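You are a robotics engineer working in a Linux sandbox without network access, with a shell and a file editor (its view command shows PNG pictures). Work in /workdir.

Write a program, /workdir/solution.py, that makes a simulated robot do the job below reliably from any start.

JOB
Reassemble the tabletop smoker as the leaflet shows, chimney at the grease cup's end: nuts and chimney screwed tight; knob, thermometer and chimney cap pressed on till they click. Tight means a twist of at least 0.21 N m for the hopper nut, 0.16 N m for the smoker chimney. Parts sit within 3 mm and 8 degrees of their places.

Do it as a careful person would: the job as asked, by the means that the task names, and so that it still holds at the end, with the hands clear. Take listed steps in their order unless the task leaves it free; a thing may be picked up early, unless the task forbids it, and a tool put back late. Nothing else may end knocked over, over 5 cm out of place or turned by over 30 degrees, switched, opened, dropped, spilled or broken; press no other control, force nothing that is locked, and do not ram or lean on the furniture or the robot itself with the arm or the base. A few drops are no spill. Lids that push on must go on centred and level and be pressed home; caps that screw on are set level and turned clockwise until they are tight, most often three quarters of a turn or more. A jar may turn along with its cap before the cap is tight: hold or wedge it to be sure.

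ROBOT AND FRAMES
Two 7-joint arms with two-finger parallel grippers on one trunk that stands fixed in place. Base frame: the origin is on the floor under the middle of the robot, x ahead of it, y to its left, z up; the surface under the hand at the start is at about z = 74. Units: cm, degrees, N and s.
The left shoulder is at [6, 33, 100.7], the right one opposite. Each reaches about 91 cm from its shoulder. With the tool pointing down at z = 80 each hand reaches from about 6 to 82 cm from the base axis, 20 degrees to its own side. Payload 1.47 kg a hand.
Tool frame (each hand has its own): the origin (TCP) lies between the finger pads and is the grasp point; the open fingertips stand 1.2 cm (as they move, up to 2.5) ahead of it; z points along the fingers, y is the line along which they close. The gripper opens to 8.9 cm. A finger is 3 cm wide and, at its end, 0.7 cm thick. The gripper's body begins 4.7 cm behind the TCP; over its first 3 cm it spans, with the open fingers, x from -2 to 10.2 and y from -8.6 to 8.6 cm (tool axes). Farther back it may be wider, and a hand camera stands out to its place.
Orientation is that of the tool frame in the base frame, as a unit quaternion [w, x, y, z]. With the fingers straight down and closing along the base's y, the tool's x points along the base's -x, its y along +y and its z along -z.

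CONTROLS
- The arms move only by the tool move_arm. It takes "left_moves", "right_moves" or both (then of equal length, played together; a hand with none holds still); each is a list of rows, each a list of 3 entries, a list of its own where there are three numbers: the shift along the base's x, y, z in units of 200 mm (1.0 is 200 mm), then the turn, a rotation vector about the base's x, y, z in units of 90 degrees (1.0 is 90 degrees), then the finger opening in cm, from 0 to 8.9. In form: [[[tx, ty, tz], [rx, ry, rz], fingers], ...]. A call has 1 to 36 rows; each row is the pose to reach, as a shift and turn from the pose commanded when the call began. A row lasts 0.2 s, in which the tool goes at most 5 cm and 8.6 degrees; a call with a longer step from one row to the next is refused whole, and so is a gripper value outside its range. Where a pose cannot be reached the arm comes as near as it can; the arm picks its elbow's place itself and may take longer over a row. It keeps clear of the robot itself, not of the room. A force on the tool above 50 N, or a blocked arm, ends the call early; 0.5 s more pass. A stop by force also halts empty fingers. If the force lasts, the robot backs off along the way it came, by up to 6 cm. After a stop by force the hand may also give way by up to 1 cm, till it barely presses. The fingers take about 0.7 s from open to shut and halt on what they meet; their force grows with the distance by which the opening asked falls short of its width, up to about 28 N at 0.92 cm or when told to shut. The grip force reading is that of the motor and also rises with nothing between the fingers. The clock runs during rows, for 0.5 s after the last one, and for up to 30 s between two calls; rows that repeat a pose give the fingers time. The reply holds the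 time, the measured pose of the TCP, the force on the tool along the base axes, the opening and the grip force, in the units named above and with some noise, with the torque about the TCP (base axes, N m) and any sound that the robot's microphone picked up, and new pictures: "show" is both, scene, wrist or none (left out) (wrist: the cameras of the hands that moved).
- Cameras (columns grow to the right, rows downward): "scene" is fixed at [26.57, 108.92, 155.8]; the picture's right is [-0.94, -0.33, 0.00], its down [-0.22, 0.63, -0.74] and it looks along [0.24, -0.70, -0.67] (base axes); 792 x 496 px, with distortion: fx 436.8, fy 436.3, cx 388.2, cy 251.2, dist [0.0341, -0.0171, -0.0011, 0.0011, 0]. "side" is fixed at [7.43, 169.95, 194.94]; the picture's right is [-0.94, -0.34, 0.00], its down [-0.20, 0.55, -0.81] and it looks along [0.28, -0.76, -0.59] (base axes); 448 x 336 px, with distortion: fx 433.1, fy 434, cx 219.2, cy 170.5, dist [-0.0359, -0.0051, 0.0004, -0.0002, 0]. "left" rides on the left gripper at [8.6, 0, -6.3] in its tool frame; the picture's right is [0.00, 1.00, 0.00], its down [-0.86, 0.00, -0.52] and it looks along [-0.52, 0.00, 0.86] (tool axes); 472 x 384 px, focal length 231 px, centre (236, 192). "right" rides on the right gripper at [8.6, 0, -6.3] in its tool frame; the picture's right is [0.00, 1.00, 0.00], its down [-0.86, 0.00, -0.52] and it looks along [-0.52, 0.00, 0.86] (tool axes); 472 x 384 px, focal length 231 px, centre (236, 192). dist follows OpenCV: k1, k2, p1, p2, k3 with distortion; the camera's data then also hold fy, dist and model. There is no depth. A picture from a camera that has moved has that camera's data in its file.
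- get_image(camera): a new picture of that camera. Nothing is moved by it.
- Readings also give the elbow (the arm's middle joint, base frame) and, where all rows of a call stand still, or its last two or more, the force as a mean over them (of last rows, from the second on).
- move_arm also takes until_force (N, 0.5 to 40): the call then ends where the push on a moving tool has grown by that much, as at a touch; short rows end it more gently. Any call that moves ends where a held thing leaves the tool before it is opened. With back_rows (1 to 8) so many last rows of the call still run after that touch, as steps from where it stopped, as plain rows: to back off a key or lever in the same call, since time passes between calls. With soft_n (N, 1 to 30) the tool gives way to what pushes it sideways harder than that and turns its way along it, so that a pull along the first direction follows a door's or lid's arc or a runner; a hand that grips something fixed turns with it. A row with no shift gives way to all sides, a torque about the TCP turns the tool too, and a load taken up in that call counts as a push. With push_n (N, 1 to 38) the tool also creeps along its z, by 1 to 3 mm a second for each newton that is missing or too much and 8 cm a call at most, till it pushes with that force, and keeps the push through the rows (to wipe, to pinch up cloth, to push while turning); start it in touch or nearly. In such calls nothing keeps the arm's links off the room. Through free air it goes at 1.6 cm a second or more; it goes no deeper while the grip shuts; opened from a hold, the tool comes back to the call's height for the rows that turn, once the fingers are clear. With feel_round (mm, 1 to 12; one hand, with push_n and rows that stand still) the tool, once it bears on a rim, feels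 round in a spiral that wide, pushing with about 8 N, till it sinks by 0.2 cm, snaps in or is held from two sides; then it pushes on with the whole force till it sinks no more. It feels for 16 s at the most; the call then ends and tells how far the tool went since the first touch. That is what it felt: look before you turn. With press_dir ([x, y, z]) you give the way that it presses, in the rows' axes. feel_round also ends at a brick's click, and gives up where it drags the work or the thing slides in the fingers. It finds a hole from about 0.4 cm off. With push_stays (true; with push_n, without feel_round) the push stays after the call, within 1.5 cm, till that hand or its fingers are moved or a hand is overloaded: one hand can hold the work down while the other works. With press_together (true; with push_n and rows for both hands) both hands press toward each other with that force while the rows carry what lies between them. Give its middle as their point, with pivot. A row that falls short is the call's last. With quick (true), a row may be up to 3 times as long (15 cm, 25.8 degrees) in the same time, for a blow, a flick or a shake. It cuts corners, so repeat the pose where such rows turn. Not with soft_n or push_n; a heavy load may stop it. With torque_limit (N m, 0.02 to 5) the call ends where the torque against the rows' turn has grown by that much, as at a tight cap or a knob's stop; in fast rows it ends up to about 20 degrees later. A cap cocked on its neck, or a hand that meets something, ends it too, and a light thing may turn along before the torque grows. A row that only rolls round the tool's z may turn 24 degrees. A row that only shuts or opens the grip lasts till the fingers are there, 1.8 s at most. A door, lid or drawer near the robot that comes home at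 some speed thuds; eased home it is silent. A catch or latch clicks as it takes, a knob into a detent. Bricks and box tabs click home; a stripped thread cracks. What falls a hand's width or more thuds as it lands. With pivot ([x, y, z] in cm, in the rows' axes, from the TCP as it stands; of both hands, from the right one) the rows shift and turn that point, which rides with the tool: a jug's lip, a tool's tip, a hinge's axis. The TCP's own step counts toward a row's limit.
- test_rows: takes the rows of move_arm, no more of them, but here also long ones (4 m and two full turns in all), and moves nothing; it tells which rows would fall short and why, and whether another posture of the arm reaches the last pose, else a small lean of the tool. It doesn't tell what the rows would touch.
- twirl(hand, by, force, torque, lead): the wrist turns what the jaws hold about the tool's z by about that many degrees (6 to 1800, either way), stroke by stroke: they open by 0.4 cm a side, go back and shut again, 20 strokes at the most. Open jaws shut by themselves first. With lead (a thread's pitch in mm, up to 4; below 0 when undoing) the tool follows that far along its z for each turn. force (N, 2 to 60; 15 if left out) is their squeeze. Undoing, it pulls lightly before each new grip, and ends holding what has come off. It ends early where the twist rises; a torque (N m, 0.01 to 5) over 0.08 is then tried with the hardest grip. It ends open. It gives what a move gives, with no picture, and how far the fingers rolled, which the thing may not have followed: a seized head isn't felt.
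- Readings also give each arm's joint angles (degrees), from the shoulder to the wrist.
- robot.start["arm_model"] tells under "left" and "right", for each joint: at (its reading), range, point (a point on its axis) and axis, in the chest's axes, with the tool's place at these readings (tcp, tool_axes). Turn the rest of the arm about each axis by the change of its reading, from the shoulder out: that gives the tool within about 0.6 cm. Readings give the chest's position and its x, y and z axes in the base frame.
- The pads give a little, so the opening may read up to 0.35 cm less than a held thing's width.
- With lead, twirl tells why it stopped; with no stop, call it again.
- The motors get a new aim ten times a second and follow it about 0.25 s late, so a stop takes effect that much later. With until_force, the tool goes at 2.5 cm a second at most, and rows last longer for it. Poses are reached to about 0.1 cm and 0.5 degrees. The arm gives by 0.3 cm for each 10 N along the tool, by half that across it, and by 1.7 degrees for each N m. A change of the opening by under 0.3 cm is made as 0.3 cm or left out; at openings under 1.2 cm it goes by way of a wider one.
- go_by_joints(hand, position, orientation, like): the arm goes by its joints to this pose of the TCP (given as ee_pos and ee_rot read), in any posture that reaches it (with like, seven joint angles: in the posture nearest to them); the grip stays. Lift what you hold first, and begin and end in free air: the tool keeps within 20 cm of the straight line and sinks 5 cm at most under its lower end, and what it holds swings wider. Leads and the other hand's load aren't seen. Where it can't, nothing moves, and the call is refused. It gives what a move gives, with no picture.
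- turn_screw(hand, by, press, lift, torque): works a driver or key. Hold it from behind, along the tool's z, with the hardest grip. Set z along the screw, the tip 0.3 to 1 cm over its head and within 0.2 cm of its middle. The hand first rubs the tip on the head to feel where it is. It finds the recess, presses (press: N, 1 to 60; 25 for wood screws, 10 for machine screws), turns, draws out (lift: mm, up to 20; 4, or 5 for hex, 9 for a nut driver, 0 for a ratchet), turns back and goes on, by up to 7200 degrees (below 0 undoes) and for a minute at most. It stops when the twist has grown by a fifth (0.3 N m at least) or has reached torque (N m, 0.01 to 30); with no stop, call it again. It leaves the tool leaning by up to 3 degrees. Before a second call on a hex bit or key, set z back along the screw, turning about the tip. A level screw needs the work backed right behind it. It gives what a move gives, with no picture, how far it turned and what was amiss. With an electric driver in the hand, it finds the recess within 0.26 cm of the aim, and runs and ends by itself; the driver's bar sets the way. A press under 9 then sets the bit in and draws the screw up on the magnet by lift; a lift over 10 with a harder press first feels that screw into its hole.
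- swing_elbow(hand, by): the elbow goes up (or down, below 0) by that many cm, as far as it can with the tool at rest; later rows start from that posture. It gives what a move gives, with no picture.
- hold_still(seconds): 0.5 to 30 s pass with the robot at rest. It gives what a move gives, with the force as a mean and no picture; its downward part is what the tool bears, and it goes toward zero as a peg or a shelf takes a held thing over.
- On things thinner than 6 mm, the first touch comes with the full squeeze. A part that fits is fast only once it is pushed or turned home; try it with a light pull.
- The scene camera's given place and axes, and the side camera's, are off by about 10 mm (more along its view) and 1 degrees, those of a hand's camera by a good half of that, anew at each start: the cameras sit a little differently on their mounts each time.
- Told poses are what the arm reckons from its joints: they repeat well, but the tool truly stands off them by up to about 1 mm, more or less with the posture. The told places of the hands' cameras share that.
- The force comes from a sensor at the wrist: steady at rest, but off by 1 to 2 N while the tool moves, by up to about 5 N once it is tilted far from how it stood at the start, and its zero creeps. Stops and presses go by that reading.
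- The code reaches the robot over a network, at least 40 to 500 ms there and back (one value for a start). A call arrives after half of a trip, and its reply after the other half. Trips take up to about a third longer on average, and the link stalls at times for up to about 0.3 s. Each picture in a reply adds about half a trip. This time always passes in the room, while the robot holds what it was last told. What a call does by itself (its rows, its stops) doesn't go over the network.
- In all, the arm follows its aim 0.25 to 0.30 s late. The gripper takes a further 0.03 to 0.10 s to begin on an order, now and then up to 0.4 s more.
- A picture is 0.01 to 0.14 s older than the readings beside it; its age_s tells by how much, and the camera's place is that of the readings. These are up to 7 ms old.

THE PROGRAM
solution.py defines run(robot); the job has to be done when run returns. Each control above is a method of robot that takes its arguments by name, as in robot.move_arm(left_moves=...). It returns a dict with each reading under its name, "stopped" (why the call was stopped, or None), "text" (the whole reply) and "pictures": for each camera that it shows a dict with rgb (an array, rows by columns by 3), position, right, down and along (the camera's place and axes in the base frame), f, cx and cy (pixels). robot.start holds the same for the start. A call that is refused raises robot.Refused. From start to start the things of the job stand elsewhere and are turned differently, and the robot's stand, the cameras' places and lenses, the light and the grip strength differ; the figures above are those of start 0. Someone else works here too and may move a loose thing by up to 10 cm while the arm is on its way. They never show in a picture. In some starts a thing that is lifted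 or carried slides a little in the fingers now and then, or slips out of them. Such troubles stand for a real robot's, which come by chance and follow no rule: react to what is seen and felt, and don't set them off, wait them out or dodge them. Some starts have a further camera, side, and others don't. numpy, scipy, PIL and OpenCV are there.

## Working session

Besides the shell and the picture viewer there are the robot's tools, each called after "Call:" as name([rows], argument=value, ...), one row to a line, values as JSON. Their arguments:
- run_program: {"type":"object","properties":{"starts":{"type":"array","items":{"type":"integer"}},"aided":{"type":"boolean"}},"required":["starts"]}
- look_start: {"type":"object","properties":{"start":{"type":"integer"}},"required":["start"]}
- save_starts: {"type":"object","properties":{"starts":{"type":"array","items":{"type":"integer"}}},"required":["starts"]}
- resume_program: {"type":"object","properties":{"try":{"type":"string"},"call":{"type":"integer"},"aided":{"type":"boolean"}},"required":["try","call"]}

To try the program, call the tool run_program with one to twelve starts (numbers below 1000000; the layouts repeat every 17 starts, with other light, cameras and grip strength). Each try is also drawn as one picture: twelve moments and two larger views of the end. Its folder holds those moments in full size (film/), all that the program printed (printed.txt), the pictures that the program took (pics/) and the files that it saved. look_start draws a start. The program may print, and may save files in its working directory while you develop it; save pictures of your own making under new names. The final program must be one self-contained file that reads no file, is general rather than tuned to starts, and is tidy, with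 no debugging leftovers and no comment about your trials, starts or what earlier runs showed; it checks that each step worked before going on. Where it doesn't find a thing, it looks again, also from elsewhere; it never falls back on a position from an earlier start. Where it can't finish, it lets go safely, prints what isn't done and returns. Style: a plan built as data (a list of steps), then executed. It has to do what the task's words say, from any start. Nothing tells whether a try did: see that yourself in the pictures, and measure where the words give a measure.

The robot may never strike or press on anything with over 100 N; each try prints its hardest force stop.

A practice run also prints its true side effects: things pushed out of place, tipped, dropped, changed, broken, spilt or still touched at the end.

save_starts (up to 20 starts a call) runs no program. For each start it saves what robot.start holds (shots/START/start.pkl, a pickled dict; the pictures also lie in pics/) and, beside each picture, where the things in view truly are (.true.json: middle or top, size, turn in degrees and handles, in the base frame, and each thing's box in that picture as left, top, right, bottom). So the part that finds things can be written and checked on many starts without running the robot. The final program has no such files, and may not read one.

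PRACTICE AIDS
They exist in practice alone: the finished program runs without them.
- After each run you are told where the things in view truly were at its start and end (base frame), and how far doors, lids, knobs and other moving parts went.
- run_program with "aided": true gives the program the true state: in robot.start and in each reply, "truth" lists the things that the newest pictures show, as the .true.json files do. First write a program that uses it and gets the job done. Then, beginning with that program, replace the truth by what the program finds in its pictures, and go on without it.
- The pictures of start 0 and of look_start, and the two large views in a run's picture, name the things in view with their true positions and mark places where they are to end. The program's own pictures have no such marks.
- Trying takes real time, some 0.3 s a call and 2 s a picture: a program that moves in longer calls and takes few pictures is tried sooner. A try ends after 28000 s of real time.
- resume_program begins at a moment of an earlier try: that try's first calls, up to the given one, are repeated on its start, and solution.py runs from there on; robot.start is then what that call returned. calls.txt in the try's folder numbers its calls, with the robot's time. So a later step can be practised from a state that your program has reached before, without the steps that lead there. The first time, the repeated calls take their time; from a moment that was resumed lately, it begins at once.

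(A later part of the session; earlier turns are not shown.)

```bash
cd /workdir; cat src/70_job.py
```

```text
# ---------------------------------------------------------------- the plan
# Each step seats a part on its host. The part goes straight down from `rise` over its seat and has found its way in
# when it stops less than `slack` above it. `click` marks a press fit.

Thread = namedtuple("Thread", "pitch turns torque")
Step = namedtuple("Step", "kind host seat rise slack click thread", defaults=(0.25, False, None))
PLAN = [
    Step("knob", "smoker", at(28.3, -7.3, 7.0), 2.2, 0.6, click=True),
    Step("fan", "smoker", at(28.3, 8.2, 7.0), 2.3),
    Step("motor", "smoker", at(28.3, 0, 7.0), 2.1),
    Step("auger", "smoker", at(19.5, 0, 5.9), 3.0),
    Step("hopper", "smoker", at(19.5, 0, 7.4), 3.4),
    Step("nut", "smoker", at(19.5, 9.2, 14.45), 2.9, 1.2, thread=Thread(0.125, 6, 0.21)),
    Step("nut", "smoker", at(19.5, -9.2, 14.45), 2.9, 1.2, thread=Thread(0.125, 6, 0.21)),
    Step("guard", "hopper", at(z=6.1), 4.0),
    Step("cover", "hopper", at(z=8.6), 1.8),
    Step("cup", "smoker", at(-16.8, 0, 2.8), 2.9),
    Step("pot", "smoker", at(z=3.0), 2.0),
    Step("plate", "pot", at(z=0.4), 4.3),
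    Step("baffle", "smoker", at(z=3.0), 5.0),
    Step("pan", "smoker", at(z=9.6), 5.0),
    Step("grate", "smoker", at(6.37, 0, 11.6), 3.0),
    Step("grate", "smoker", at(-6.37, 0, 11.6), 3.0),
    Step("hood", "smoker", at(0, 0, 12.8, 180), 4.0),
    Step("thermometer", "hood", at(-8.8, 1.2, 4.2), 4.0, 2.2, click=True),
    Step("chimney", "hood", at(9.2, -1.2, 6.6), 2.5, 0.95, thread=Thread(0.18, 3, 0.16)),
    Step("cap", "chimney", at(z=7.1), 2.5, 0.9, click=True),
]

# Where the left arm's camera looks from: x, y, z, roll and pitch. The right arm's views mirror them.
FIRST_VIEWS = [(38, 62, 107, 130, 5), (40, 38, 107, 160, 20), (42, 12, 107, 90, 5), (60, 2, 109, 145, -8),
               (63, 18, 107, 230, -5), (72, 16, 107, 170, -22), (72, 36, 107, 190, -15), (66, 60, 107, 200, -15)]
TOUCHES = [0.18 * heading(a) for a in range(0, 360, 90)] + [0.35 * heading(a) for a in range(45, 405, 45)]
SLIDES = np.arange(0, 1.6, 0.3)
ATTEMPTS = 7


class Hands:
    """The two arms at work over the table: moving, looking, taking and putting."""

    def __init__(self, robot):
        self.scene = Scene()
        self.arms = [Arm(robot, side) for side in ("left", "right")]

    # ---- moving and looking

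    def fly(self, arm, goal, opening=None):
        """Bring the hand to a pose, or as near above it as there is room, with the other arm out of the way."""
        for other in self.arms:
            if other is not arm and not other.parked:
                self.park(other)
        self.travel(arm, goal, opening)

    def park(self, arm):
        self.travel(arm, frame([32, arm.sign * 58, 104], tool_axes(180 + arm.sign * 20)))
        arm.parked = True

    def travel(self, arm, goal, opening=None):
        step, angle = (2.8, 6.0) if arm.load else (6.0, 14.0)
        relief, opening = Relief(self.scene.blockers()), arm.opening if opening is None or arm.load else opening
        if opening > arm.opening:
            depth = relief.depths(arm.pose[None], hand_points(opening))[Relief.NEAR, 0] + 0.5
            if depth > 0:
                arm.rise(depth)
        for attempt in range(3):
            path = flight(arm, goal, max(opening, arm.gap) if arm.load else opening, relief, step, angle)
            arrived = arm.move(path, opening, step=1.5 * step, angle=1.2 * angle, quick=not arm.load)
            self.check_load(arm)
            if arm.reply["stopped"]:
                raise Trouble(f"the {arm.side} hand was {arm.reply['stopped']}")
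            arm.raise_elbow()
            if arrived:
                return
            LOG.note("SHORTFALL", arm.side, (path[-1][:3, 3] - arm.pose[:3, 3]).round(1), turn_between(arm.pose, path[-1]).round(), arm.joints)
            if attempt == 1 and not arm.load:
                arm.rise(6)
                arm.straighten()
        raise Trouble(f"the {arm.side} arm does not reach that far")

    def check_load(self, arm):
        thing = arm.load
        if thing and arm.gap - arm.opening < min(0.5, thing.pinch.width / 2):
            thing.pose = arm.pose @ thing.hold
            thing.pose[2, 3] = self.scene.level
            thing.holder, thing.lost, arm.load = None, True, None
            raise Trouble(f"the {thing.kind} slipped out of the fingers")

    def look(self, arm):
        arm.stay(2, show="wrist")
        self.check_load(arm)
        return View(arm)

    def approach(self, arm, hover):
        """Go to a pose by way of one that has the camera above it; gives the pictures from both."""
        aside = unit(hover[:3, 0] * [1, 1, 0])
        self.fly(arm, arm.within_reach(shifted(hover, 3 * UP - 6 * aside)), WIDE)
        first = self.look(arm)
        self.fly(arm, hover)
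        return [first, self.look(arm)]

    def bring(self, arm, hover):
        """Carry the load to a pose and see how it lies in the fingers; gives the picture."""
        self.fly(arm, hover)
        self.come_down(arm, hover)
        return self.follow_slide(arm)

    def come_down(self, arm, *tools, opening=None):
        """Go straight down to a pose, and on to further ones, through what should be free air; tells whether it was."""
        above = shifted(tools[0], max(arm.pose[2, 3] - tools[0][2, 3], 0) * UP)
        if opening is not None or not close_to(arm.pose, above, 0.3, 2):
            arm.move([above], opening, step=1.0, angle=4, rest=3)
            self.check_load(arm)
        if not close_to(arm.pose, arm.aim, 0.15, 1):
            LOG.note("SYNC", (arm.pose - arm.aim)[:3, 3].round(2), turn_between(arm.aim, arm.pose).round(1))
            arm.aim = arm.pose
        if len(tools) > 1 or not close_to(arm.pose, tools[0], 0.1, 1):
            arm.move(tools, step=0.45, until_force=7)
            self.check_load(arm)
        return close_to(arm.pose, tools[-1], 0.35, 4)

    def look_at(self, point, views):
        """Add a picture of a point from above, from another side than in the given ones."""
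        arm, tool = viewpoint(self.arms, Relief(self.scene.blockers()), point, views)
        if tool is not None:
            with contextlib.suppress(Trouble):
                self.fly(arm, tool, WIDE)
                views.append(self.look(arm))

    def look_over(self, views, low, high, count):
        """Add pictures of the places, within the bounds, that the given pictures show worst."""
        tried = []
        for _ in range(count):
            tried.append(self.scene.blind_spot(views, low, high, tried))
            self.look_at(tried[-1], views)

    def survey(self):
        """Calibrate the cameras and find the smoker and its parts."""
        scene, views = self.scene, []
        for arm in self.arms:
            for x, y, z, roll, pitch in FIRST_VIEWS:
                with contextlib.suppress(Trouble):
                    self.fly(arm, arm.within_reach(camera_at(x, arm.sign * y, z, arm.sign * roll, pitch)))
                    views.append(self.look(arm))
            own = [view for view in views if view.arm is arm]
            arm.mount = mount_from_features(own)
            for view in own:
                view.update()
            arm.wood = wood_tone(own)
        for looks in (5, 5, 0):
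            if scene.survey(views) or not looks:
                break
            self.look_over(views, scene.table.min(0), scene.table.max(0), looks)
        scene.adjust(views, self.arms)
        for thing in scene.things:
            thing.views = views
        LOG.keep("survey", self, None, views)

    def relocate(self, thing):
        """Find a lost thing: round about its last place, then all over the table."""
        views, table, last = [], self.scene.table, thing.middle
        close, near = ((last[:2] - reach, last[:2] + reach) for reach in thing.solid.radius + np.array([9, 20]))
        whole = table.min(0) - 4, table.max(0) + 4
        for bounds, looks, least in ((close, 3, 0.46), (near, 4, 0.37), (whole, 10, 0.37), (near, 3, 0.26)):
            self.look_over(views, *bounds, looks)
            LOG.keep("relocate", self, thing, views)
            if bounds is close:
                self.scene.review(views, last, 6 + thing.solid.radius)
            if self.scene.find_again(thing, views, *bounds, least):
                return
        raise Trouble(f"the {thing.kind} is not to be found")

    # ---- taking and putting

    def take(self, thing, move):
        """Grip a thing and lift it, unless it lies so far from where it was that the move has to be planned anew."""
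        arm, width, planned = move.arm, move.pinch.width, thing.plain_pose @ move.grip
        LOG.note("take", thing.kind, arm.side, "tilt %.0f cost %.1f" % (length(lean_of(planned)), move.cost))
        views = self.approach(arm, shifted(planned, HOVER * UP))
        LOG.keep("take", self, thing, views)
        thing.lost = True
        if not self.scene.refine(thing, views):
            raise Trouble(f"the {thing.kind} is not where it was")
        tool = thing.plain_pose @ move.grip
        if not close_to(tool, planned, 1.0, 8):
            thing.lost = False
            return
        thing.shunned.append(move.grip)
        if not self.come_down(arm, withdrawn(tool), tool, opening=move.opening):
            raise Trouble(f"the fingers met something on their way down to the {thing.kind}")
        arm.stay(1, width - SQUEEZE)
        view = self.look(arm)
        LOG.note("gap %.2f of %.2f" % (arm.gap, width), "force", arm.force)
        if not max(width - 0.3, width / 2) < arm.gap < width + 0.3:
            arm.stay(2, move.opening)
            raise Trouble(f"the fingers did not close on the {thing.kind}")
        thing.lost, thing.askew, thing.holder, arm.load = False, False, arm, thing
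        thing.pinch, thing.spin, thing.grip = move.pinch, inverse(thing.plain_pose) @ thing.pose, move.grip
        thing.seen, thing.slid, thing.views = self.in_hand(view, thing.hold)[0], False, []
        LOG.keep("grip", self, thing, [view])
        lifted = arm.rise(2.0, step=0.4, until_force=15)
        self.check_load(arm)
        if not lifted:
            self.let_go(arm)
            thing.askew = True
            raise Trouble(f"the {thing.kind} is caught on something")
        thing.shunned.pop()

    def in_hand(self, view, hold, slide=0.0):
        """The held thing's pose in the tool's frame, fitted from that much lower, and how well the picture shows it.
        A large thing may also swing in the fingers."""
        thing, pose, closing = view.arm.load, shifted(view.tool @ hold, -slide * UP), view.tool[:3, 1]
        level = unit(np.cross(closing, UP))
        swing = (5, 6, 0.3) if thing.kind == "hood" else (0, 3 * (thing.solid.radius > 4.5), 0)
        lever = pose[:3, 3] - carry(pose @ inverse(thing.spin), thing.pinch.centre)
        freedom = spread((0.06, 0.03, 0.1), swing, np.array([level, closing, np.cross(level, closing)]).T, lever)
        for _ in range(2):
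            pose, edges = fit(thing.solid, pose, [view], freedom, self.scene.blockers())
        return inverse(view.tool) @ pose, edges

    def follow_slide(self, arm):
        """Look at the load, and allow for a slide or a swing in the fingers that shows clearly; gives the picture."""
        thing, view = arm.load, self.look(arm)
        holds, edges = zip(*(self.in_hand(view, thing.seen, slide) for slide in SLIDES))
        best = (np.array(edges) - 0.1 * (SLIDES > 0) - 0.03 * SLIDES).argmax()
        change, centre = holds[best] @ inverse(thing.seen), carry(inverse(thing.grip), thing.pinch.centre)
        shift, swing = carry(change, centre) - centre, turn_vector(change[:3, :3])
        LOG.note("SLIDE", thing.kind, best, shift.round(2), swing.round(1), np.round(edges, 2) if max(edges) > edges[0] + 0.05 else "%.2f" % edges[0])
        slid = length(shift) > 0.25
        change = frame(centre + shift * slid, turn(swing * (length(swing) > 2))) @ frame(-centre)
        thing.grip, thing.seen, thing.slid = thing.grip @ inverse(change), change @ thing.seen, thing.slid or slid
        return view

    def lower(self, arm, tool):
        """Go down to a pose, and a little beyond, until the load bears on something."""
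        last = -0.7 - arm.load.slid
        heights = np.arange(arm.pose[2, 3] - tool[2, 3], last, -0.14)
        arm.move([shifted(tool, height * UP) for height in [*heights, last]], until_force=4)
        self.check_load(arm)

    def let_go(self, arm):
        thing = arm.load
        thing.pose, thing.holder, arm.load = arm.pose @ thing.hold, None, None
        arm.stay(2, arm.gap + LET_GO_BY)
        arm.move([withdrawn(arm.aim)], step=0.8)

    def set_down(self, thing, spot):
        """Put the held thing on the table."""
        arm = thing.holder
        self.bring(arm, shifted(spot @ thing.grip, 2.5 * UP))
        self.come_down(arm, shifted(spot @ thing.grip, 2 * UP))
        self.lower(arm, spot @ thing.grip)
        LOG.note("DOWN", thing.kind, "short %.2f" % (arm.pose - spot @ thing.grip)[2, 3], "tilt %.0f" % length(lean_of(arm.pose)), spot[:2, 3], "part tilt %.0f" % tilt_of(spot))
        self.let_go(arm)
        thing.pose = spot @ thing.spin if not 3 < tilt_of(spot) < 70 else at(*spot[:2, 3], self.scene.level, yaw_of(spot))
        thing.fallen |= tilt_of(spot) > 3

    def free_hands(self):
        """Put down whatever is held, on a free spot if one can be reached, and lift the hands clear."""
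        for arm in self.arms:
            move = arm.load and Router(self.scene, self.arms, arm.load).aside()
            if move and np.isfinite(move.cost):
                with contextlib.suppress(Trouble):
                    self.set_down(arm.load, move.goal)
            if arm.load:
                arm.load.lost = True
                arm.rise(-25, step=0.3, until_force=4)
                self.let_go(arm)
            if arm.gap > arm.opening + 0.3:
                arm.stay(2, arm.gap + LET_GO_BY)
            if not arm.parked and arm.pose[2, 3] < TABLE + 32:
                arm.rise(HOVER, step=1.0)


class Job(Hands):
    """The steps of the assembly."""

    def assign(self):
        """The smoker, and a part for each step of the plan; a part that was not seen starts out as lost."""
        spare, parts = list(self.scene.things), []
        for kind in ["smoker"] + [step.kind for step in PLAN]:
            found = [thing for thing in spare if thing.kind == kind]
            if found:
                spare.remove(found[0])
            elif kind == "smoker":
                raise Trouble("the smoker is not to be found")
            else:
                found = [Thing(kind, at(*self.scene.table.mean(0), TABLE))]
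                found[0].lost = True
                self.scene.things += found
            parts.append(found[0])
        return parts[1:]

    def persist(self, action):
        """Try an action until it works."""
        for attempts_left in range(ATTEMPTS)[::-1]:
            try:
                return action()
            except Trouble as trouble:
                LOG.note("TROUBLE", trouble)
                if not attempts_left:
                    raise
                print(f"Trying again: {trouble}.")
                self.free_hands()

    def deliver(self, thing, choose):
        """Move a part as `choose` picks it from a router, until it is in the hand with a move that can be made."""
        for _ in range(5):
            if thing.lost:
                self.relocate(thing)
            if thing.seated:
                return None
            move = choose(Router(self.scene, self.arms, thing))
            if np.isinf(move.cost):
                self.make_room(thing)
            elif thing.holder:
                return move
            else:
                self.take(thing, move)
        raise Trouble(f"no arm gets a hold of the {thing.kind}")

    def make_room(self, thing):
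        """Move a loose part that keeps the fingers from this one; if there is none, have another look at it."""
        if thing.holder:
            raise Trouble(f"the {thing.kind} cannot be taken on with this grip")
        loose = [other for other in self.scene.standing(thing) if other.kind in GRIPS and not other.seated]
        for other in sorted(loose, key=lambda other: length(other.middle - thing.middle) - other.solid.radius)[:3]:
            without = Scene()
            without.things = self.scene.standing(other)
            if np.isfinite(Router(without, self.arms, thing).taking.min()) and np.isfinite(Router(self.scene, self.arms, other).aside().cost):
                if np.isinf(Router(self.scene, self.arms, thing).taking.min()):
                    return self.bring_forward(other)
        thing.lost = True

    def clear_way(self, parts):
        """Bring forward the parts that the growing smoker would put out of reach."""
        future, poses = Scene(), {"smoker": self.scene.all("smoker")[0].pose}
        future.things, hemmed_in = list(self.scene.things), []
        for step, thing in zip(PLAN, parts):
            later = 0 if thing.lost else Router(future, self.arms, thing).taking.min()
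            if later > 7 and Router(self.scene, self.arms, thing).taking.min() + 2 < later:
                hemmed_in.append(thing)
            poses[step.kind] = poses[step.host] @ step.seat
            future.things[future.things.index(thing)] = Thing(step.kind, poses[step.kind])
        LOG.note("HEMMED", [t.kind for t in hemmed_in])
        return hemmed_in

    def bring_forward(self, thing):
        self.set_down(thing, self.deliver(thing, Router.aside).goal)

    def install(self, step, thing):
        host = self.scene.all(step.host)[0]
        period = 20 if step.kind in ROUND else RESTS[step.kind][0][1]
        for _ in range(6):
            goals = [host.pose @ step.seat @ at(yaw=angle) for angle in range(0, 360, period)]
            move = self.deliver(thing, lambda router: router.route(goals, step.rise))
            if move is None:
                break
            if any(move.goal is goal for goal in goals):
                self.seat(thing, step, host, inverse(host.pose) @ move.goal)
            else:
                self.set_down(thing, move.goal)
        else:
            raise Trouble(f"the {step.kind} does not get to its place")
        seat = host.pose @ step.seat
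        if step.click:
            self.press(thing, seat)
        if step.thread:
            self.screw(thing, seat, step.thread)
        thing.pose[2, 3] = seat[2, 3]

    def seat(self, thing, step, host, place):
        """Put the held part in its place on the host, and see that it lies there."""
        arm, fastened = thing.holder, step.click or step.thread
        thing.bound_for = None if fastened else host.pose @ place @ thing.spin
        for other in self.arms:
            other.clicked = False
        for _ in range(2):
            view = self.bring(arm, shifted(host.pose @ place @ thing.grip, step.rise * UP))
            LOG.keep("seat", self, thing, [view], host)
            self.scene.refit_host(host, [view], self.scene.blockers(host) + [(thing.solid, view.tool @ thing.hold)])
            self.come_down(arm, shifted(host.pose @ place @ thing.grip, step.rise * UP))
            if self.settle(thing, host.pose @ place, step.slack):
                break
            arm.rise(step.rise, step=0.6)
        else:
            thing.shunned.append(thing.grip)
            raise Trouble(f"the {thing.kind} does not go into its place")
        self.let_go(arm)
        thing.seated, thing.seatings = True, thing.seatings + 1
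        if not fastened:
            self.inspect(thing, arm, host, place @ thing.spin)

    def settle(self, thing, seat, slack):
        """Lower the load to its seat and feel for the way in where it bears on a rim; tells whether it went in."""
        arm = thing.holder

        def short():
            return (arm.pose @ inverse(thing.grip))[2, 3] - seat[2, 3]

        def is_in():
            return short() < slack + 0.25 * thing.slid

        def touch(offset):
            tool = shifted(seat @ thing.grip, offset)
            arm.move([shifted(arm.aim, 0.3 * UP), shifted(tool, (short() + 0.3) * UP)], rest=1)
            self.lower(arm, tool)
            LOG.note("TOUCH", offset[:2].round(2), "%.2f" % short())
            return is_in()

        def look_again():
            LOG.keep("touch", self, thing, [self.follow_slide(arm)])

        def touch_about():
            any(map(touch, TOUCHES))

        def feel_round():
            if not touch(0 * UP):
                arm.stay(2, push_n=8, feel_round=3.5, press_dir=[0, 0, -1])
                self.check_load(arm)

        self.lower(arm, seat @ thing.grip)
        LOG.note("SEAT", thing.kind, "short %.2f" % short(), arm.force)
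        for search in (look_again, *((feel_round, touch_about) if thing.kind in ROUND else (touch_about, feel_round))):
            if not is_in():
                search()
                LOG.note("SEARCH", thing.kind, search.__name__, "short %.2f" % short(), ((arm.pose @ inverse(thing.grip))[:2, 3] - seat[:2, 3]).round(2))
        return is_in()

    def inspect(self, thing, arm, host, place):
        """Look whether a part that has been let go lies true in its seat; if it is not seen there, it counts as lost."""
        thing.views = views = self.approach(arm, shifted(arm.pose, (HOVER - 2.5) * UP))
        for in_doubt in (False, True):
            if in_doubt:
                self.look_at(thing.middle, views)
            self.scene.refit_host(host, views, self.scene.blockers(host))
            thing.pose = thing.bound_for = host.pose @ place
            LOG.keep("check", self, thing, views, host)
            guess = self.scene.in_seat(thing, views)
            thing.pose = guess.pose
            thing.seated = guess.score > 0.38 and thing.centred
            if thing.seated:
                return
        thing.lost = guess.score <= 0.38

    def press(self, thing, seat):
        """Press a part home with the shut fingertips until it clicks."""
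        arm, tool = Router(self.scene, self.arms, thing).poke()
        for force in (30, 36, 40):
            if any(other.clicked for other in self.arms):
                return
            self.fly(arm, shifted(tool, 2 * UP), 0)
            self.come_down(arm, shifted(tool, 0.6 * UP))
            arm.move([shifted(tool, (seat[2, 3] - thing.pose[2, 3] - 1.7) * UP)], step=0.12, until_force=force)
            LOG.note("PRESS", thing.kind, force, arm.clicked, "%.2f" % (arm.pose[2, 3] - tool[2, 3] + thing.pose[2, 3] - seat[2, 3]))
            arm.move([shifted(tool, 2 * UP)], step=1.0)
        if not arm.clicked:
            thing.seated, thing.askew = False, True
            raise Trouble(f"the {thing.kind} does not click")

    def screw(self, thing, seat, thread):
        """Turn a part clockwise, stroke by stroke, until it is tight."""
        arm, start, span = Router(self.scene, self.arms, thing).stroke()
        width, axis, margins = GRIPS[thing.kind][0].width, thing.pose[:3, 3].copy(), [0.02, 0.04, 0.06]
        LOG.note("SCREW", thing.kind, arm.side, "span", span, "tilt %.0f" % length(lean_of(start)), "high %.2f" % (axis[2] - seat[2, 3]))

        def grip(angle, sink=0.0):
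            return shifted(turned_about(start, axis, -angle), thing.pose[:3, 3] - axis - sink * UP)

        self.fly(arm, shifted(start, 3 * UP), width + OPEN_BY)
        if not self.come_down(arm, start, opening=width + LET_GO_BY):
            raise Trouble(f"the fingers met something on their way down to the {thing.kind}")
        arm.stay(3)
        idle_force, idle_torque, angle = arm.force, arm.torque, 0.0
        for count in range(int(600 * thread.turns / span) + 4):
            back = [grip(a) for a in np.linspace(angle, 0, 2 + int(angle / 22))]
            arm.move(back, width + LET_GO_BY, width - SQUEEZE, angle=24, rest=2, quick=True)
            if abs(arm.gap - width) > 0.3:
                arm.stay(2, width + LET_GO_BY)
                thing.seated, thing.lost = False, True
                raise Trouble(f"the fingers did not close on the {thing.kind}")
            first_roll, angles = arm.roll, np.linspace(0, span, 1 + int(np.ceil(span / 12)))[1:]
            free = arm.move([grip(a, 0.03 + thread.pitch * a / 360) for a in angles], angle=24, quick=True, torque_limit=0.14)
            LOG.note("STROKE", count, free, "%.0f" % (first_roll - arm.roll), (arm.force - idle_force).round(1), "%.2f" % (arm.torque - idle_torque)[2], "z %.2f" % (thing.pose[2, 3] - seat[2, 3]), (thing.pose[:2, 3] - axis[:2]).round(2))
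            thing.pose[:2, 3] += np.clip(0.007 * (arm.force - idle_force)[:2], -0.04, 0.04)
            for _ in range(0 if free else 5):
                arm.move([turned_about(arm.aim, thing.pose[:3, 3], -2.5)], rest=2)
                lever = (arm.pose[:3, 3] - thing.pose[:3, 3]) / 100
                twist = (arm.torque - idle_torque + np.cross(lever, arm.force - idle_force))[2]
                LOG.note("CREEP", "%.2f" % twist)
                if twist > thread.torque + margins[-1]:
                    arm.stay(2, width + LET_GO_BY)
                    arm.rise(2.5, step=0.8)
                    return
            if not free and twist > thread.torque / 2 and len(margins) > 1:
                margins.pop()
            angle = first_roll - arm.roll
            thing.pose[2, 3] = max(thing.pose[2, 3] - thread.pitch * angle / 360, seat[2, 3])
        arm.stay(2, width + LET_GO_BY)
        raise Trouble(f"the {thing.kind} does not get tight")


def run(robot):
    job, done = Job(robot), 0
    try:
        job.survey()
        parts = job.assign()
        for thing in job.clear_way(parts):
            job.persist(lambda: job.bring_forward(thing))
        for step, thing in zip(PLAN, parts):
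            job.persist(lambda: job.install(step, thing))
            done += 1
        print("The smoker is assembled.")
    except (Trouble, robot.Refused) as trouble:
        print(f"Stopped: {trouble}. Not fitted: {', '.join(step.kind for step in PLAN[done:])}.")
    for action in (job.free_hands, *[lambda arm=arm: job.park(arm) for arm in job.arms]):
        with contextlib.suppress(Trouble, robot.Refused):
            action()
```

```bash
cd /workdir; cat src/50_scene.py; cat dev/fall.py dev/log.py
```

```text
# ---------------------------------------------------------------- what lies where

WORKSPACE = (10, -85), (125, 95)
SEARCH_ORDER = (["smoker", "hood"],
                ["pan", "grate", "grate", "hopper", "cover", "guard", "baffle", "cradle", "stand"],
                ["leaflet"],
                ["nut", "nut", "motor", "fan", "knob", "cup", "pot", "plate", "cap", "thermometer", "chimney"],
                ["auger"])
FIXTURES = ("leaflet", "cradle", "stand")
ROOMY = ("guard", "cover", "baffle", "pan", "grate")
Guess = namedtuple("Guess", "score pose kind askew")


class Thing:
    def __init__(self, kind, pose):
        self.kind, self.solid, self.pose = kind, SOLIDS[kind], pose
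        self.lost = self.fallen = self.askew = self.seated = self.slid = False
        self.shunned, self.views, self.bound_for, self.seatings = [], [], None, 0
        # While it is held: the arm, the kind of pinch, the tool's pose in the plain frame, the thing's own pose in
        # that frame, and how it appeared in the tool's frame when it was gripped.
        self.holder = self.pinch = self.grip = self.spin = self.seen = None

    @property
    def hold(self):
        """The held thing's pose in the tool's frame."""
        return inverse(self.grip) @ self.spin

    @property
    def middle(self):
        return carry(self.pose, self.solid.middle)

    @property
    def plain_pose(self):
        """The pose without the spin about a round thing's axis, which makes no difference to a grip."""
        if self.kind == "auger":
            side = unit(np.cross(UP, self.pose[:3, 0]))
            return frame(self.pose[:3, 3], np.array([self.pose[:3, 0], side, np.cross(self.pose[:3, 0], side)]).T)
        if self.kind in ROUND:
            axis = self.pose[:3, 2]
            side = unit(np.cross(UP, axis) if 15 < tilt_of(self.pose) < 165 else np.cross(axis, [1, 0, 0]))
            return frame(self.pose[:3, 3], np.array([np.cross(side, axis), side, axis]).T)
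        return self.pose

    @property
    def centred(self):
        """Whether it lies in the middle of its seat, for those parts whose seat leaves them room."""
        return self.kind not in ROOMY or length((self.pose - self.bound_for)[:2, 3]) < 0.13 + 0.07 * self.seatings

    def covers(self, point):
        return cv2.pointPolygonTest(footprint(self.solid, self.pose), tuple(map(float, point[:2])), False) > 0


def resting_freedom(kind, pose, scale=1.0, askew=False):
    """How a thing at rest may differ from a pose; the auger may lean on its cradle and slip along its thread."""
    solid = SOLIDS[kind]
    shift, lever = scale * min(0.2 + solid.radius / 25, 0.7), pose[:3, 3] - carry(pose, solid.middle)
    angle = min(np.degrees(shift / solid.radius), 6)
    if kind == "auger":
        return np.c_[spread([shift] * 3, (0, 5 * scale, 3 * scale), turn([0, 0, yaw_of(pose)])),
                     np.kron([1, 200], pose[:3, 0]) * shift]
    if askew:
        return spread([shift] * 3, [1.3 * angle] * 3, lever=lever)
    return spread((shift, shift, 0), (0, 0, angle), lever=lever)


def between_ends(pose, views, blockers):
    """The auger's pose, screwed along its thread to where the pictures show the ends of its shaft."""
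    shifts, window = np.arange(-3, 3, 0.02), np.r_[np.linspace(0.2, 1, 30), np.linspace(-1, -0.2, 30)]
    steps = np.zeros(len(shifts))
    for view, k in itertools.product(views, SIGNS):
        end, axis = carry(pose, [4.93 * k, 0, 0]), pose[:3, 0]
        sight = end - view.eye
        points = end - 0.3 * np.sign(k * axis @ sight) * unit(sight - axis * (axis @ sight)) + shifts[:, None] * axis
        steel = colour_classes(sample(view.tones(), view.pixels(points)))[:, STEEL]
        seen = np.convolve(view.shows(points, blockers), np.ones(len(window)), "same") == len(window)
        steps += k * seen * np.convolve(steel, window[::-1], "same")
    return nudged(pose, np.kron([1, 200], pose[:3, 0]) * shifts[(steps - 0.5 * np.abs(shifts)).argmax()])


def pin_match(pose, views, blockers):
    """How well the pictures show the chimney's pin, which tells its ends apart."""
    pin, matches = np.linspace(7, 8.3, 8)[:, None] * UP, [np.zeros(2)]
    for view in views:
        hidden = SOLIDS["chimney"].hides(carry(inverse(pose), view.eye), pin, 0.7)
        steel = colour_classes(sample(view.tones(), view.pixels(carry(pose, pin))))[:, STEEL]
        matches.append(steel[view.shows(carry(pose, pin), blockers) & ~hidden])
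    return np.concatenate(matches).mean()


def square_fan(pose, before):
    """A fan on its face looks the same in four ways; gives the one that is nearest to how it was before."""
    turns = [frame(2.78 * UP, turn([0, a, 0]) @ turn([0, 0, b])) @ at(z=-2.78) for a in range(0, 360, 90) for b in (0, 180)]
    corners = SOLIDS["fan"].vertices
    return min((pose @ way for way in turns), key=lambda way: length((carry(way, corners) - carry(before, corners))[corners[:, 2] < 1, :2]))


class Relief:
    """The heights of things on a grid, as they are and widened by three margins."""
    CELL = 0.25
    EXACT, CLOSE, NEAR, FAR = range(4)

    def __init__(self, placed):
        self.size = (np.subtract(*WORKSPACE[::-1]) / self.CELL).astype(int)
        heights = np.full(self.size.prod(), TABLE, np.float32)
        for solid, pose in placed:
            points = carry(pose, solid.dust)
            points = points[np.argsort(points[:, 2])]
            cells = self.cells(points)
            heights[cells] = np.maximum(heights[cells], points[:, 2])
        discs = [cv2.getStructuringElement(cv2.MORPH_ELLIPSE, (n, n)) for n in (1, 5, 11, 23)]
        self.maps = [cv2.dilate(heights.reshape(self.size), disc).ravel() for disc in discs]

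    def cells(self, points):
        i, j = (np.clip((points[..., k] - WORKSPACE[0][k]) / self.CELL, 0, self.size[k] - 1).astype(np.int32) for k in (0, 1))
        return i * self.size[1] + j

    def depths(self, tools, body):
        """For each margin and each pose, how deep the body's points lie under the heights."""
        result = [np.zeros((4, 0))]
        for k in range(0, len(tools), 200):
            some = tools[k:k + 200].astype(np.float32)
            points = body @ some[:, :3, :3].transpose(0, 2, 1) + some[:, None, :3, 3]
            cells = self.cells(points)
            result.append([(heights[cells] - points[..., 2]).max(1) for heights in self.maps])
        return np.concatenate(result, 1)

    def forearm_depth(self, arm, tools):
        points = arm.forearm(tools)
        return (self.maps[self.FAR][self.cells(points)] + 6.5 - points[..., 2]).max(1)


def merit(guess):
    """A guess's score, less what its freedom to tilt or an unusual posture may have gained it by chance."""
    return guess.score - 0.08 * guess.askew - 0.03 * (guess.kind not in ("auger", "chimney") and tilt_of(guess.pose) > 30)


def chart_cell(kind):
    radius = SOLIDS[kind].radius
    return 0.3 if radius < 5.5 else 0.5 if radius < 12 else 0.9


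class Scene:
    def __init__(self):
        self.things, self.table, self.level = [], None, TABLE

    def all(self, kind):
        return [thing for thing in self.things if thing.kind == kind]

    def standing(self, *but):
        return [thing for thing in self.things if thing not in but and not thing.holder and not thing.lost]

    def blockers(self, *but):
        return [(thing.solid, thing.pose) for thing in self.standing(*but)]

    def find_table(self, views):
        chart = Chart(views, *WORKSPACE, 0.5)
        wood = (chart.layer(TABLE)[WOOD] - chart.layer(TABLE)[BLUE] > 90).astype(np.uint8)
        wood = cv2.morphologyEx(wood, cv2.MORPH_OPEN, np.ones((5, 5)))
        _, labels, sizes, _ = cv2.connectedComponentsWithStats(wood)
        cells = np.argwhere((sizes[:, cv2.CC_STAT_AREA] > 150)[labels] & (wood > 0))
        self.table = cv2.boxPoints(cv2.minAreaRect((chart.low + chart.cell * cells).astype(np.float32)))

    def judge(self, kind, pose, views, but=None, askew=False):
        """Fit a thing near a pose, and tell how convincing that is."""
        solid, blockers = SOLIDS[kind], self.blockers(but)
        views = best_views(views, solid, pose, 3, blockers)
        if not views:
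            return Guess(0.0, pose, kind, askew)
        for _ in range(2 if askew or kind in ("auger", "leaflet") else 1):
            pose, edges = fit(solid, pose, views, resting_freedom(kind, pose, 1, askew), blockers)
        score = edges * (0.3 + 0.7 * colour_match(solid, pose, views, blockers))
        if kind == "chimney" and tilt_of(pose) > 60:
            score *= 0.7 + 0.45 * pin_match(pose, views, blockers)
        return Guess(score, pose, kind, askew)

    def polish(self, guess, views, but=None):
        """Start the fit again from poses round about, for as long as that makes it better."""
        for _ in range(4 if guess.score < 0.6 else 0):
            steps = resting_freedom(guess.kind, guess.pose, 1, guess.askew).T
            best = max((self.judge(guess.kind, nudged(guess.pose, k * step), views, but, guess.askew)
                        for step in steps for k in (3, -3)), key=score_of)
            if best.score < guess.score + 0.02:
                break
            guess = best
        return guess

    def search(self, kinds, views, low, high, but=None, fallen=False):
        """Look for things of these kinds where no other thing is; gives the best explanation, thing by thing."""
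        charts, guesses = {}, []
        for kind in sorted(set(kinds)):
            cell = chart_cell(kind)
            if cell not in charts:
                charts[cell] = chart = Chart(views, low, high, cell)
                chart.free = cv2.dilate(chart.inside(self.table).astype(np.uint8), np.ones((3, 3))) > 0
                for thing in self.standing(but):
                    if thing.kind != "cradle":
                        chart.free &= ~chart.inside(footprint(thing.solid, thing.pose))
            for pattern, (rest, period) in itertools.product(PATTERNS[kind], RESTS[kind] + FALLEN.get(kind, []) * fallen):
                found = charts[cell].candidates(pattern, rest, period, charts[cell].free)
                poses = [pose for score, pose in found if score > 0.4 * found[0][0]]
                if kind in ALIKE and (fallen or period == 360 or kind == "auger"):
                    poses += [pose @ ALIKE[kind] for pose in poses]
                guesses += [self.judge(kind, pose, views, but) for pose in poses]
        wanted, result = list(kinds), []
        taken = [thing for thing in self.standing(but) if thing.kind not in ("cradle", "stand")]
        for guess in sorted(guesses, key=merit, reverse=True):
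            thing = Thing(guess.kind, guess.pose)
            if guess.kind in wanted and guess.score > 0.15 and not any(t.covers(thing.middle) or thing.covers(t.middle) for t in taken):
                wanted.remove(guess.kind)
                taken.append(thing)
                result.append(self.polish(guess, views, but))
        return result

    def search_on_top(self, thing, views, low, high):
        """Look for a thing that has come to lie on or against other things."""
        chart, relief = Chart(views, low, high, chart_cell(thing.kind)), Relief(self.blockers(thing))
        support = relief.maps[Relief.CLOSE if thing.solid.radius < 3.5 else Relief.NEAR][relief.cells(chart.places())] - TABLE
        steps, counts = np.unique(np.round(support / 0.7), return_counts=True)
        found = []
        for step in steps[np.argsort(-counts)[:9]]:
            where = (np.round(support / 0.7) == step) & chart.inside(self.table)
            for rest, period in RESTS[thing.kind] + FALLEN.get(thing.kind, []) if where.any() else ():
                found += chart.candidates(thing.solid, at(z=np.median(support[where])) @ rest, period, where)[:2]
        poses = [pose for _, pose in sorted(found, key=score_of)[-14:]]
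        poses += [pose @ ALIKE[thing.kind] for pose in poses if thing.kind in ALIKE]
        guesses = [self.judge(thing.kind, pose, views, thing, True) for pose in poses]
        twins = [other.middle for other in self.standing(thing) if other.kind == thing.kind]
        guesses = [guess for guess in guesses if all(length(carry(guess.pose, thing.solid.middle) - twin) > 1.2 for twin in twins)]
        return [self.polish(guess, views, thing) for guess in sorted(guesses, key=merit)[-2:]]

    def in_seat(self, thing, views):
        """How convincingly the pictures show a part in the seat that it was bound for."""
        guess = self.judge(thing.kind, thing.bound_for, views, thing)
        found, wanted = (Thing(thing.kind, pose).plain_pose for pose in (guess.pose, thing.bound_for))
        LOG.note("CHECK", thing.kind, "%.2f" % guess.score, (found[:3, 3] - wanted[:3, 3]).round(2), turn_between(wanted, found).round(1))
        return guess._replace(score=guess.score * close_to(found, wanted, 0.45 if thing.kind != "auger" else 1.0, 6))

    def find_again(self, thing, views, low, high, least):
        """Look for a thing within these bounds; tells whether it was seen with at least this merit."""
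        found = self.search([thing.kind], views, low, high, thing, True)
        in_seat = thing.bound_for is not None and self.in_seat(thing, views)
        if in_seat:
            found.append(in_seat._replace(score=in_seat.score * 1.15))
        if max(map(merit, found), default=0) < 0.55:
            found += self.search_on_top(thing, views, low, high)
            if in_seat:
                found.append(self.polish(self.judge(thing.kind, thing.bound_for, views, thing, True), views, thing))
        LOG.note("FIND", thing.kind, [(round(g.score, 2), g.pose[:3, 3].round(1), round(tilt_of(g.pose)), g.askew) for g in found])
        best = max(found, key=merit, default=None)
        if not best or merit(best) < least:
            return False
        thing.pose = square_fan(best.pose, thing.pose) if thing.kind == "fan" and tilt_of(best.pose) > 45 else best.pose
        thing.seated = bool(in_seat) and best.pose is in_seat.pose and thing.centred
        thing.askew, thing.lost, thing.fallen, thing.views = best.askew, False, True, views
        return True

    def review(self, views, point, radius):
        """Look for the loose parts round a point that are no longer seen in their places."""
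        for thing in self.standing():
            loose = not thing.seated and thing.kind not in FIXTURES + ("smoker",)
            if loose and length(thing.middle - point) < radius + thing.solid.radius:
                if self.judge(thing.kind, thing.pose, views, thing, thing.askew).score < 0.25:
                    reach = 8 + thing.solid.radius
                    self.find_again(thing, views, thing.middle[:2] - reach, thing.middle[:2] + reach, 0.45)

    def refine(self, thing, views):
        """Fit a thing anew in pictures from close by; tells whether it is there."""
        kind, blockers = thing.kind, self.blockers(thing)
        guess = self.polish(self.judge(kind, thing.pose, views, thing, thing.askew), views, thing)
        others = []
        if thing.solid.radius < 5.5 and not thing.askew:
            others = self.search([kind], views, thing.middle[:2] - 9, thing.middle[:2] + 9, thing, thing.fallen and guess.score < 0.4)
        if kind in ALIKE and (thing.fallen or tilt_of(thing.pose) > 60):
            others.append(self.judge(kind, guess.pose @ ALIKE[kind], views, thing, thing.askew))
        LOG.note("OTHERS", [(round(g.score, 2), round(tilt_of(g.pose))) for g in others])
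        guess = max([guess] + [other._replace(score=other.score - 0.06) for other in others], key=score_of)
        if thing.solid.radius > 10 and close_to(guess.pose, thing.pose, 0.35, 1.5):
            views = views + best_views(thing.views, thing.solid, thing.pose, 3, blockers)
        freedom = np.c_[resting_freedom(kind, guess.pose, 0.5, thing.askew), spread((0, 0, 0.04))]
        pose, _ = fit(thing.solid, guess.pose, views, freedom, blockers, 0)
        if kind == "auger" and not thing.askew:
            pose = between_ends(pose, views, blockers)
        LOG.note("REFINE", kind, "score %.2f" % guess.score, "moved", (pose[:3, 3] - thing.pose[:3, 3]).round(2), "at", carry(pose, thing.solid.middle).round(2), "tilt %.0f" % tilt_of(pose))
        if guess.score > 0.3:
            thing.pose = square_fan(pose, thing.pose) if kind == "fan" and tilt_of(pose) > 45 else pose
        return guess.score > 0.3

    def refit_host(self, host, views, blockers):
        """Correct the pose of a part's host by what these pictures show of it."""
        pose, edges = fit(host.solid, host.pose, views, spread((0.12, 0.12, 0.02), (0, 0, 0.3)), blockers, 6)
        LOG.note("HOST", host.kind, "edges %.2f" % edges, (pose - host.pose)[:3, 3].round(2))
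        if edges > 0.38:
            host.pose = pose

    def survey(self, views):
        """Find all things afresh; tells whether the smoker and every part were seen well."""
        self.find_table(views)
        self.things, doubts = [], 0
        for kinds in SEARCH_ORDER:
            low, high = self.table.min(0) - 6, self.table.max(0) + 6
            if kinds == ["leaflet"]:
                low[0] = max([low[0]] + [smoker.pose[0, 3] for smoker in self.all("smoker")])
            found = self.search(kinds, views, low, high)
            LOG.note("FOUND", [(g.kind, round(g.score, 2)) for g in found])
            self.things += [Thing(guess.kind, guess.pose) for guess in found]
            doubts += sum(kind not in FIXTURES for kind in kinds)
            doubts -= sum(guess.kind not in FIXTURES and guess.score > 0.29 for guess in found)
        return not doubts

    def blind_spot(self, views, low, high, tried):
        """The place on the table, within the bounds, that the pictures show worst."""
        chart, relief = Chart([], low, high, 3.0), Relief(self.blockers())
        places = chart.places().reshape(-1, 2)
        points = np.c_[places, relief.maps[Relief.EXACT][relief.cells(places)] + 0.5]
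        shown = np.zeros(len(points))
        for view in views:
            shown += view.shows(points, self.blockers()) * unit(view.eye - points)[:, 2] ** 4
        for point in tried:
            shown += ramp(np.linalg.norm(points - point, axis=1), 12, 4)
        need = np.exp(-2 * shown).reshape(chart.size) * chart.inside(self.table) * (points[:, 2] < TABLE + 22).reshape(chart.size)
        return points[cv2.GaussianBlur(need, (0, 0), 1.7, borderType=cv2.BORDER_CONSTANT).argmax()]

    def adjust(self, views, arms):
        """Refine the cameras' mounts and the poses of all things together."""
        things = [thing for thing in self.things if thing.kind not in FIXTURES + ("auger",)]
        so_far = np.zeros(13 + 3 * len(things))
        for reach in (4, 3, 2, 1.5, 1.2):
            rows = []
            for view, (k, thing) in itertools.product(views, enumerate(things + [None])):
                if thing:
                    pose, found = thing.pose, solid_profiles([view], thing.solid, thing.pose, reach, self.blockers(thing))
                else:
                    pose, found = view.tool, edge_profiles(view, *pad_edges(view), view.tool[:3, 3], reach)
                misses, weights, rates = nearest_edges(*found)
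                whole, first = np.zeros((len(misses), len(so_far)), np.float32), 6 * arms.index(view.arm)
                whole[:, first:first + 6] = camera_rates(view, pose, rates)
                if thing:
                    whole[:, [13 + 3 * k, 14 + 3 * k, 12, 15 + 3 * k]] = rates[:, [0, 1, 2, 5]]
                rows.append((whole, misses, weights))
            step = robust_step(*map(np.concatenate, zip(*rows)), reach, so_far)
            so_far += step
            for k, arm in enumerate(arms):
                arm.mount = arm.mount @ nudged(np.eye(4), step[6 * k:6 * k + 6])
            for thing, (x, y, yaw) in zip(things, step[13:].reshape(-1, 3)):
                thing.pose = nudged(thing.pose, np.array([x, y, step[12], 0, 0, yaw]))
            self.level += step[12]
            for view in views:
                view.update()
from dev.lib import *
import sys
from scipy.spatial import ConvexHull
def settle(kind,pose):
    S=SOLIDS[kind]; com=S.dust.mean(0); V=S.vertices-com; R=pose[:3,:3].copy()
    h=lambda R:-(V@R[2]).min()
    for st in (2,.5):
        for _ in range(300):
            c=[turn(st*heading(a))@R for a in range(0,360,20)]; b=min(c,key=h)
            if h(b)>h(R)-(2e-3*st if kind in ROUND else 1e-6): break
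            R=b
    p=frame([0,0,0],R); return at(*carry(pose,S.middle)[:2],TABLE)@resting(S,p)
def do(s,kinds):
    rng=np.random.default_rng(s)
    sc,arms=plan_scene(s); job=Job.__new__(Job); job.scene=sc; job.arms=arms; parts=job.assign(); sm=sc.all('smoker')[0].pose[:2,3]
    for step,th in zip(PLAN,parts):
        kind=step.kind; host=sc.all(step.host)[0]
        goals=[host.pose@step.seat@at(yaw=a) for a in range(0,360,20 if kind in ROUND else RESTS[kind][0][1])]
        rests=[r for r,_ in FALLEN.get(kind,[])]+([resting(th.solid,ALIKE[kind])] if kind in('cup','pot','knob','nut','chimney') else [])
        for rest in rests if not kinds or kind in kinds else []:
            rel=Relief(sc.blockers(th))
            for _ in range(999):
                xy=sm+rng.uniform([-22,-42],[18,30]); p=at(*xy,TABLE,rng.uniform(0,360))@rest
                if rel.maps[1][rel.cells(carry(p,th.solid.dust[::20]))].max()<=TABLE: break
            th.pose=p; txt='%d %s %.0f at %s:'%(s,kind,tilt_of(p),(xy-sm).round()); t=time.time()
            for hop in range(5):
                m=Router(sc,arms,th).route(goals,step.rise)
                if np.isinf(m.cost): txt+=' FAIL-take'; break
                t0=length(lean_of(th.plain_pose@m.grip)); c=m.cost
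                th.holder,th.pinch,th.grip=m.arm,m.pinch,m.grip
                m=Router(sc,arms,th).route(goals,step.rise); th.holder=None
                if np.isinf(m.cost): txt+=' FAIL-put'; break
                txt+=' %s%.0f/%.0f(%.0f)'%(m.arm.side[0],t0,length(lean_of(m.goal@m.grip)),c)
                if any(m.goal is g for g in goals): break
                th.pose=settle(kind,m.goal); txt+='>%.0f>%.0f'%(tilt_of(m.goal),tilt_of(th.pose))
            else: txt+=' FAIL-loop'
            print(txt,'%.0fs'%(time.time()-t),flush=True)
        th.pose=goals[0]
for s in sys.argv[1].split(','): do(int(s),sys.argv[2:])


# ---- development only
import pickle as _pk, time as _time, sys as _sys
class _Log:
    def __init__(s,r):
        s._r=r; s.start=r.start; s.Refused=r.Refused; s._f=open('log.pkl','wb'); s._t=open('log.txt','w'); s._n=0; s._dump('start',{},r.start); s._t0=_time.time()
    def _dump(s,name,k,d):
        e=dict(d); e['pictures']={c:{**p,'rgb':cv2.imencode('.png',p['rgb'])[1]} for c,p in d.get('pictures',{}).items() if s._n<0}
        _pk.dump((name,k,e),s._f); s._f.flush()
    def note(s,*a):
        s._t.write('# '+' '.join(str(x) for x in a)+'\n'); s._t.flush()
    def keep(s,name,job,thing=None,views=(),host=None):
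        T=job.scene.things
        _pk.dump(('keep',name,dict(n=s._n,things=[(t.kind,t.pose,t.seated) for t in T],thing=T.index(thing) if thing in T else None,host=T.index(host) if host in T else None,hold=thing.hold if thing is not None and thing.grip is not None else None,flags=[(t.lost,t.askew,t.holder and t.holder.side) for t in T],
          table=job.scene.table,level=job.scene.level,arms={a.side:(a.mount,a.wood) for a in job.arms},views=[(v.arm.side,v.tool,v.gap,v.told,v.focal,v.centre,cv2.imencode('.png',v.rgb)[1]) for v in views])),s._f); s._f.flush()
    def __getattr__(s,name):
        def call(**k):
            s._n+=1
            try: d=getattr(s._r,name)(**k)
            except s.Refused as e:
                s._t.write(f'{s._n} {name} REFUSED {e}\n'); _pk.dump((name,k,str(e)),s._f); raise
            s._dump(name,k,d)
            h=k.get('hand') or k.get('camera') or ('left' if 'left_moves' in k else 'right' if 'right_moves' in k else '')
            o='right' if h=='left' else 'left' if h else 'zzz'
            txt=' | '.join(l.replace(h+'_','') for l in d['text'].split('\n') if not l.startswith((o+'_',o+' joints','chest',h+' joints',h+'_elbow',h+'_ee_rot')))
            kk={a:(len(b) if a.endswith('moves') else b) for a,b in k.items()}
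            s._t.write(f'{s._n} [{_time.time()-s._t0:.0f}] {name} {kk} {txt}\n'); s._t.flush()
            return d
        return call
_persist=Job.persist
def _p(self,action):
    try: _persist(self,action)
    except Trouble as t:
        print('GAVE UP',t); LOG.note('GAVEUP',t); self.free_hands()
    except Exception:
        import traceback
        print('CRASH',traceback.format_exc()[-900:]); LOG.note('CRASH',traceback.format_exc()[-900:]); self.free_hands()
Job.persist=_p
ATTEMPTS=4
_run=run
def run(robot):
    global LOG
    LOG=_Log(robot); c=_time.process_time()
    np.set_printoptions(suppress=True,linewidth=200)
    try: _run(LOG)
    finally: print('real %.0f cpu %.0f'%(_time.time()-LOG._t0,_time.process_time()-c))
```

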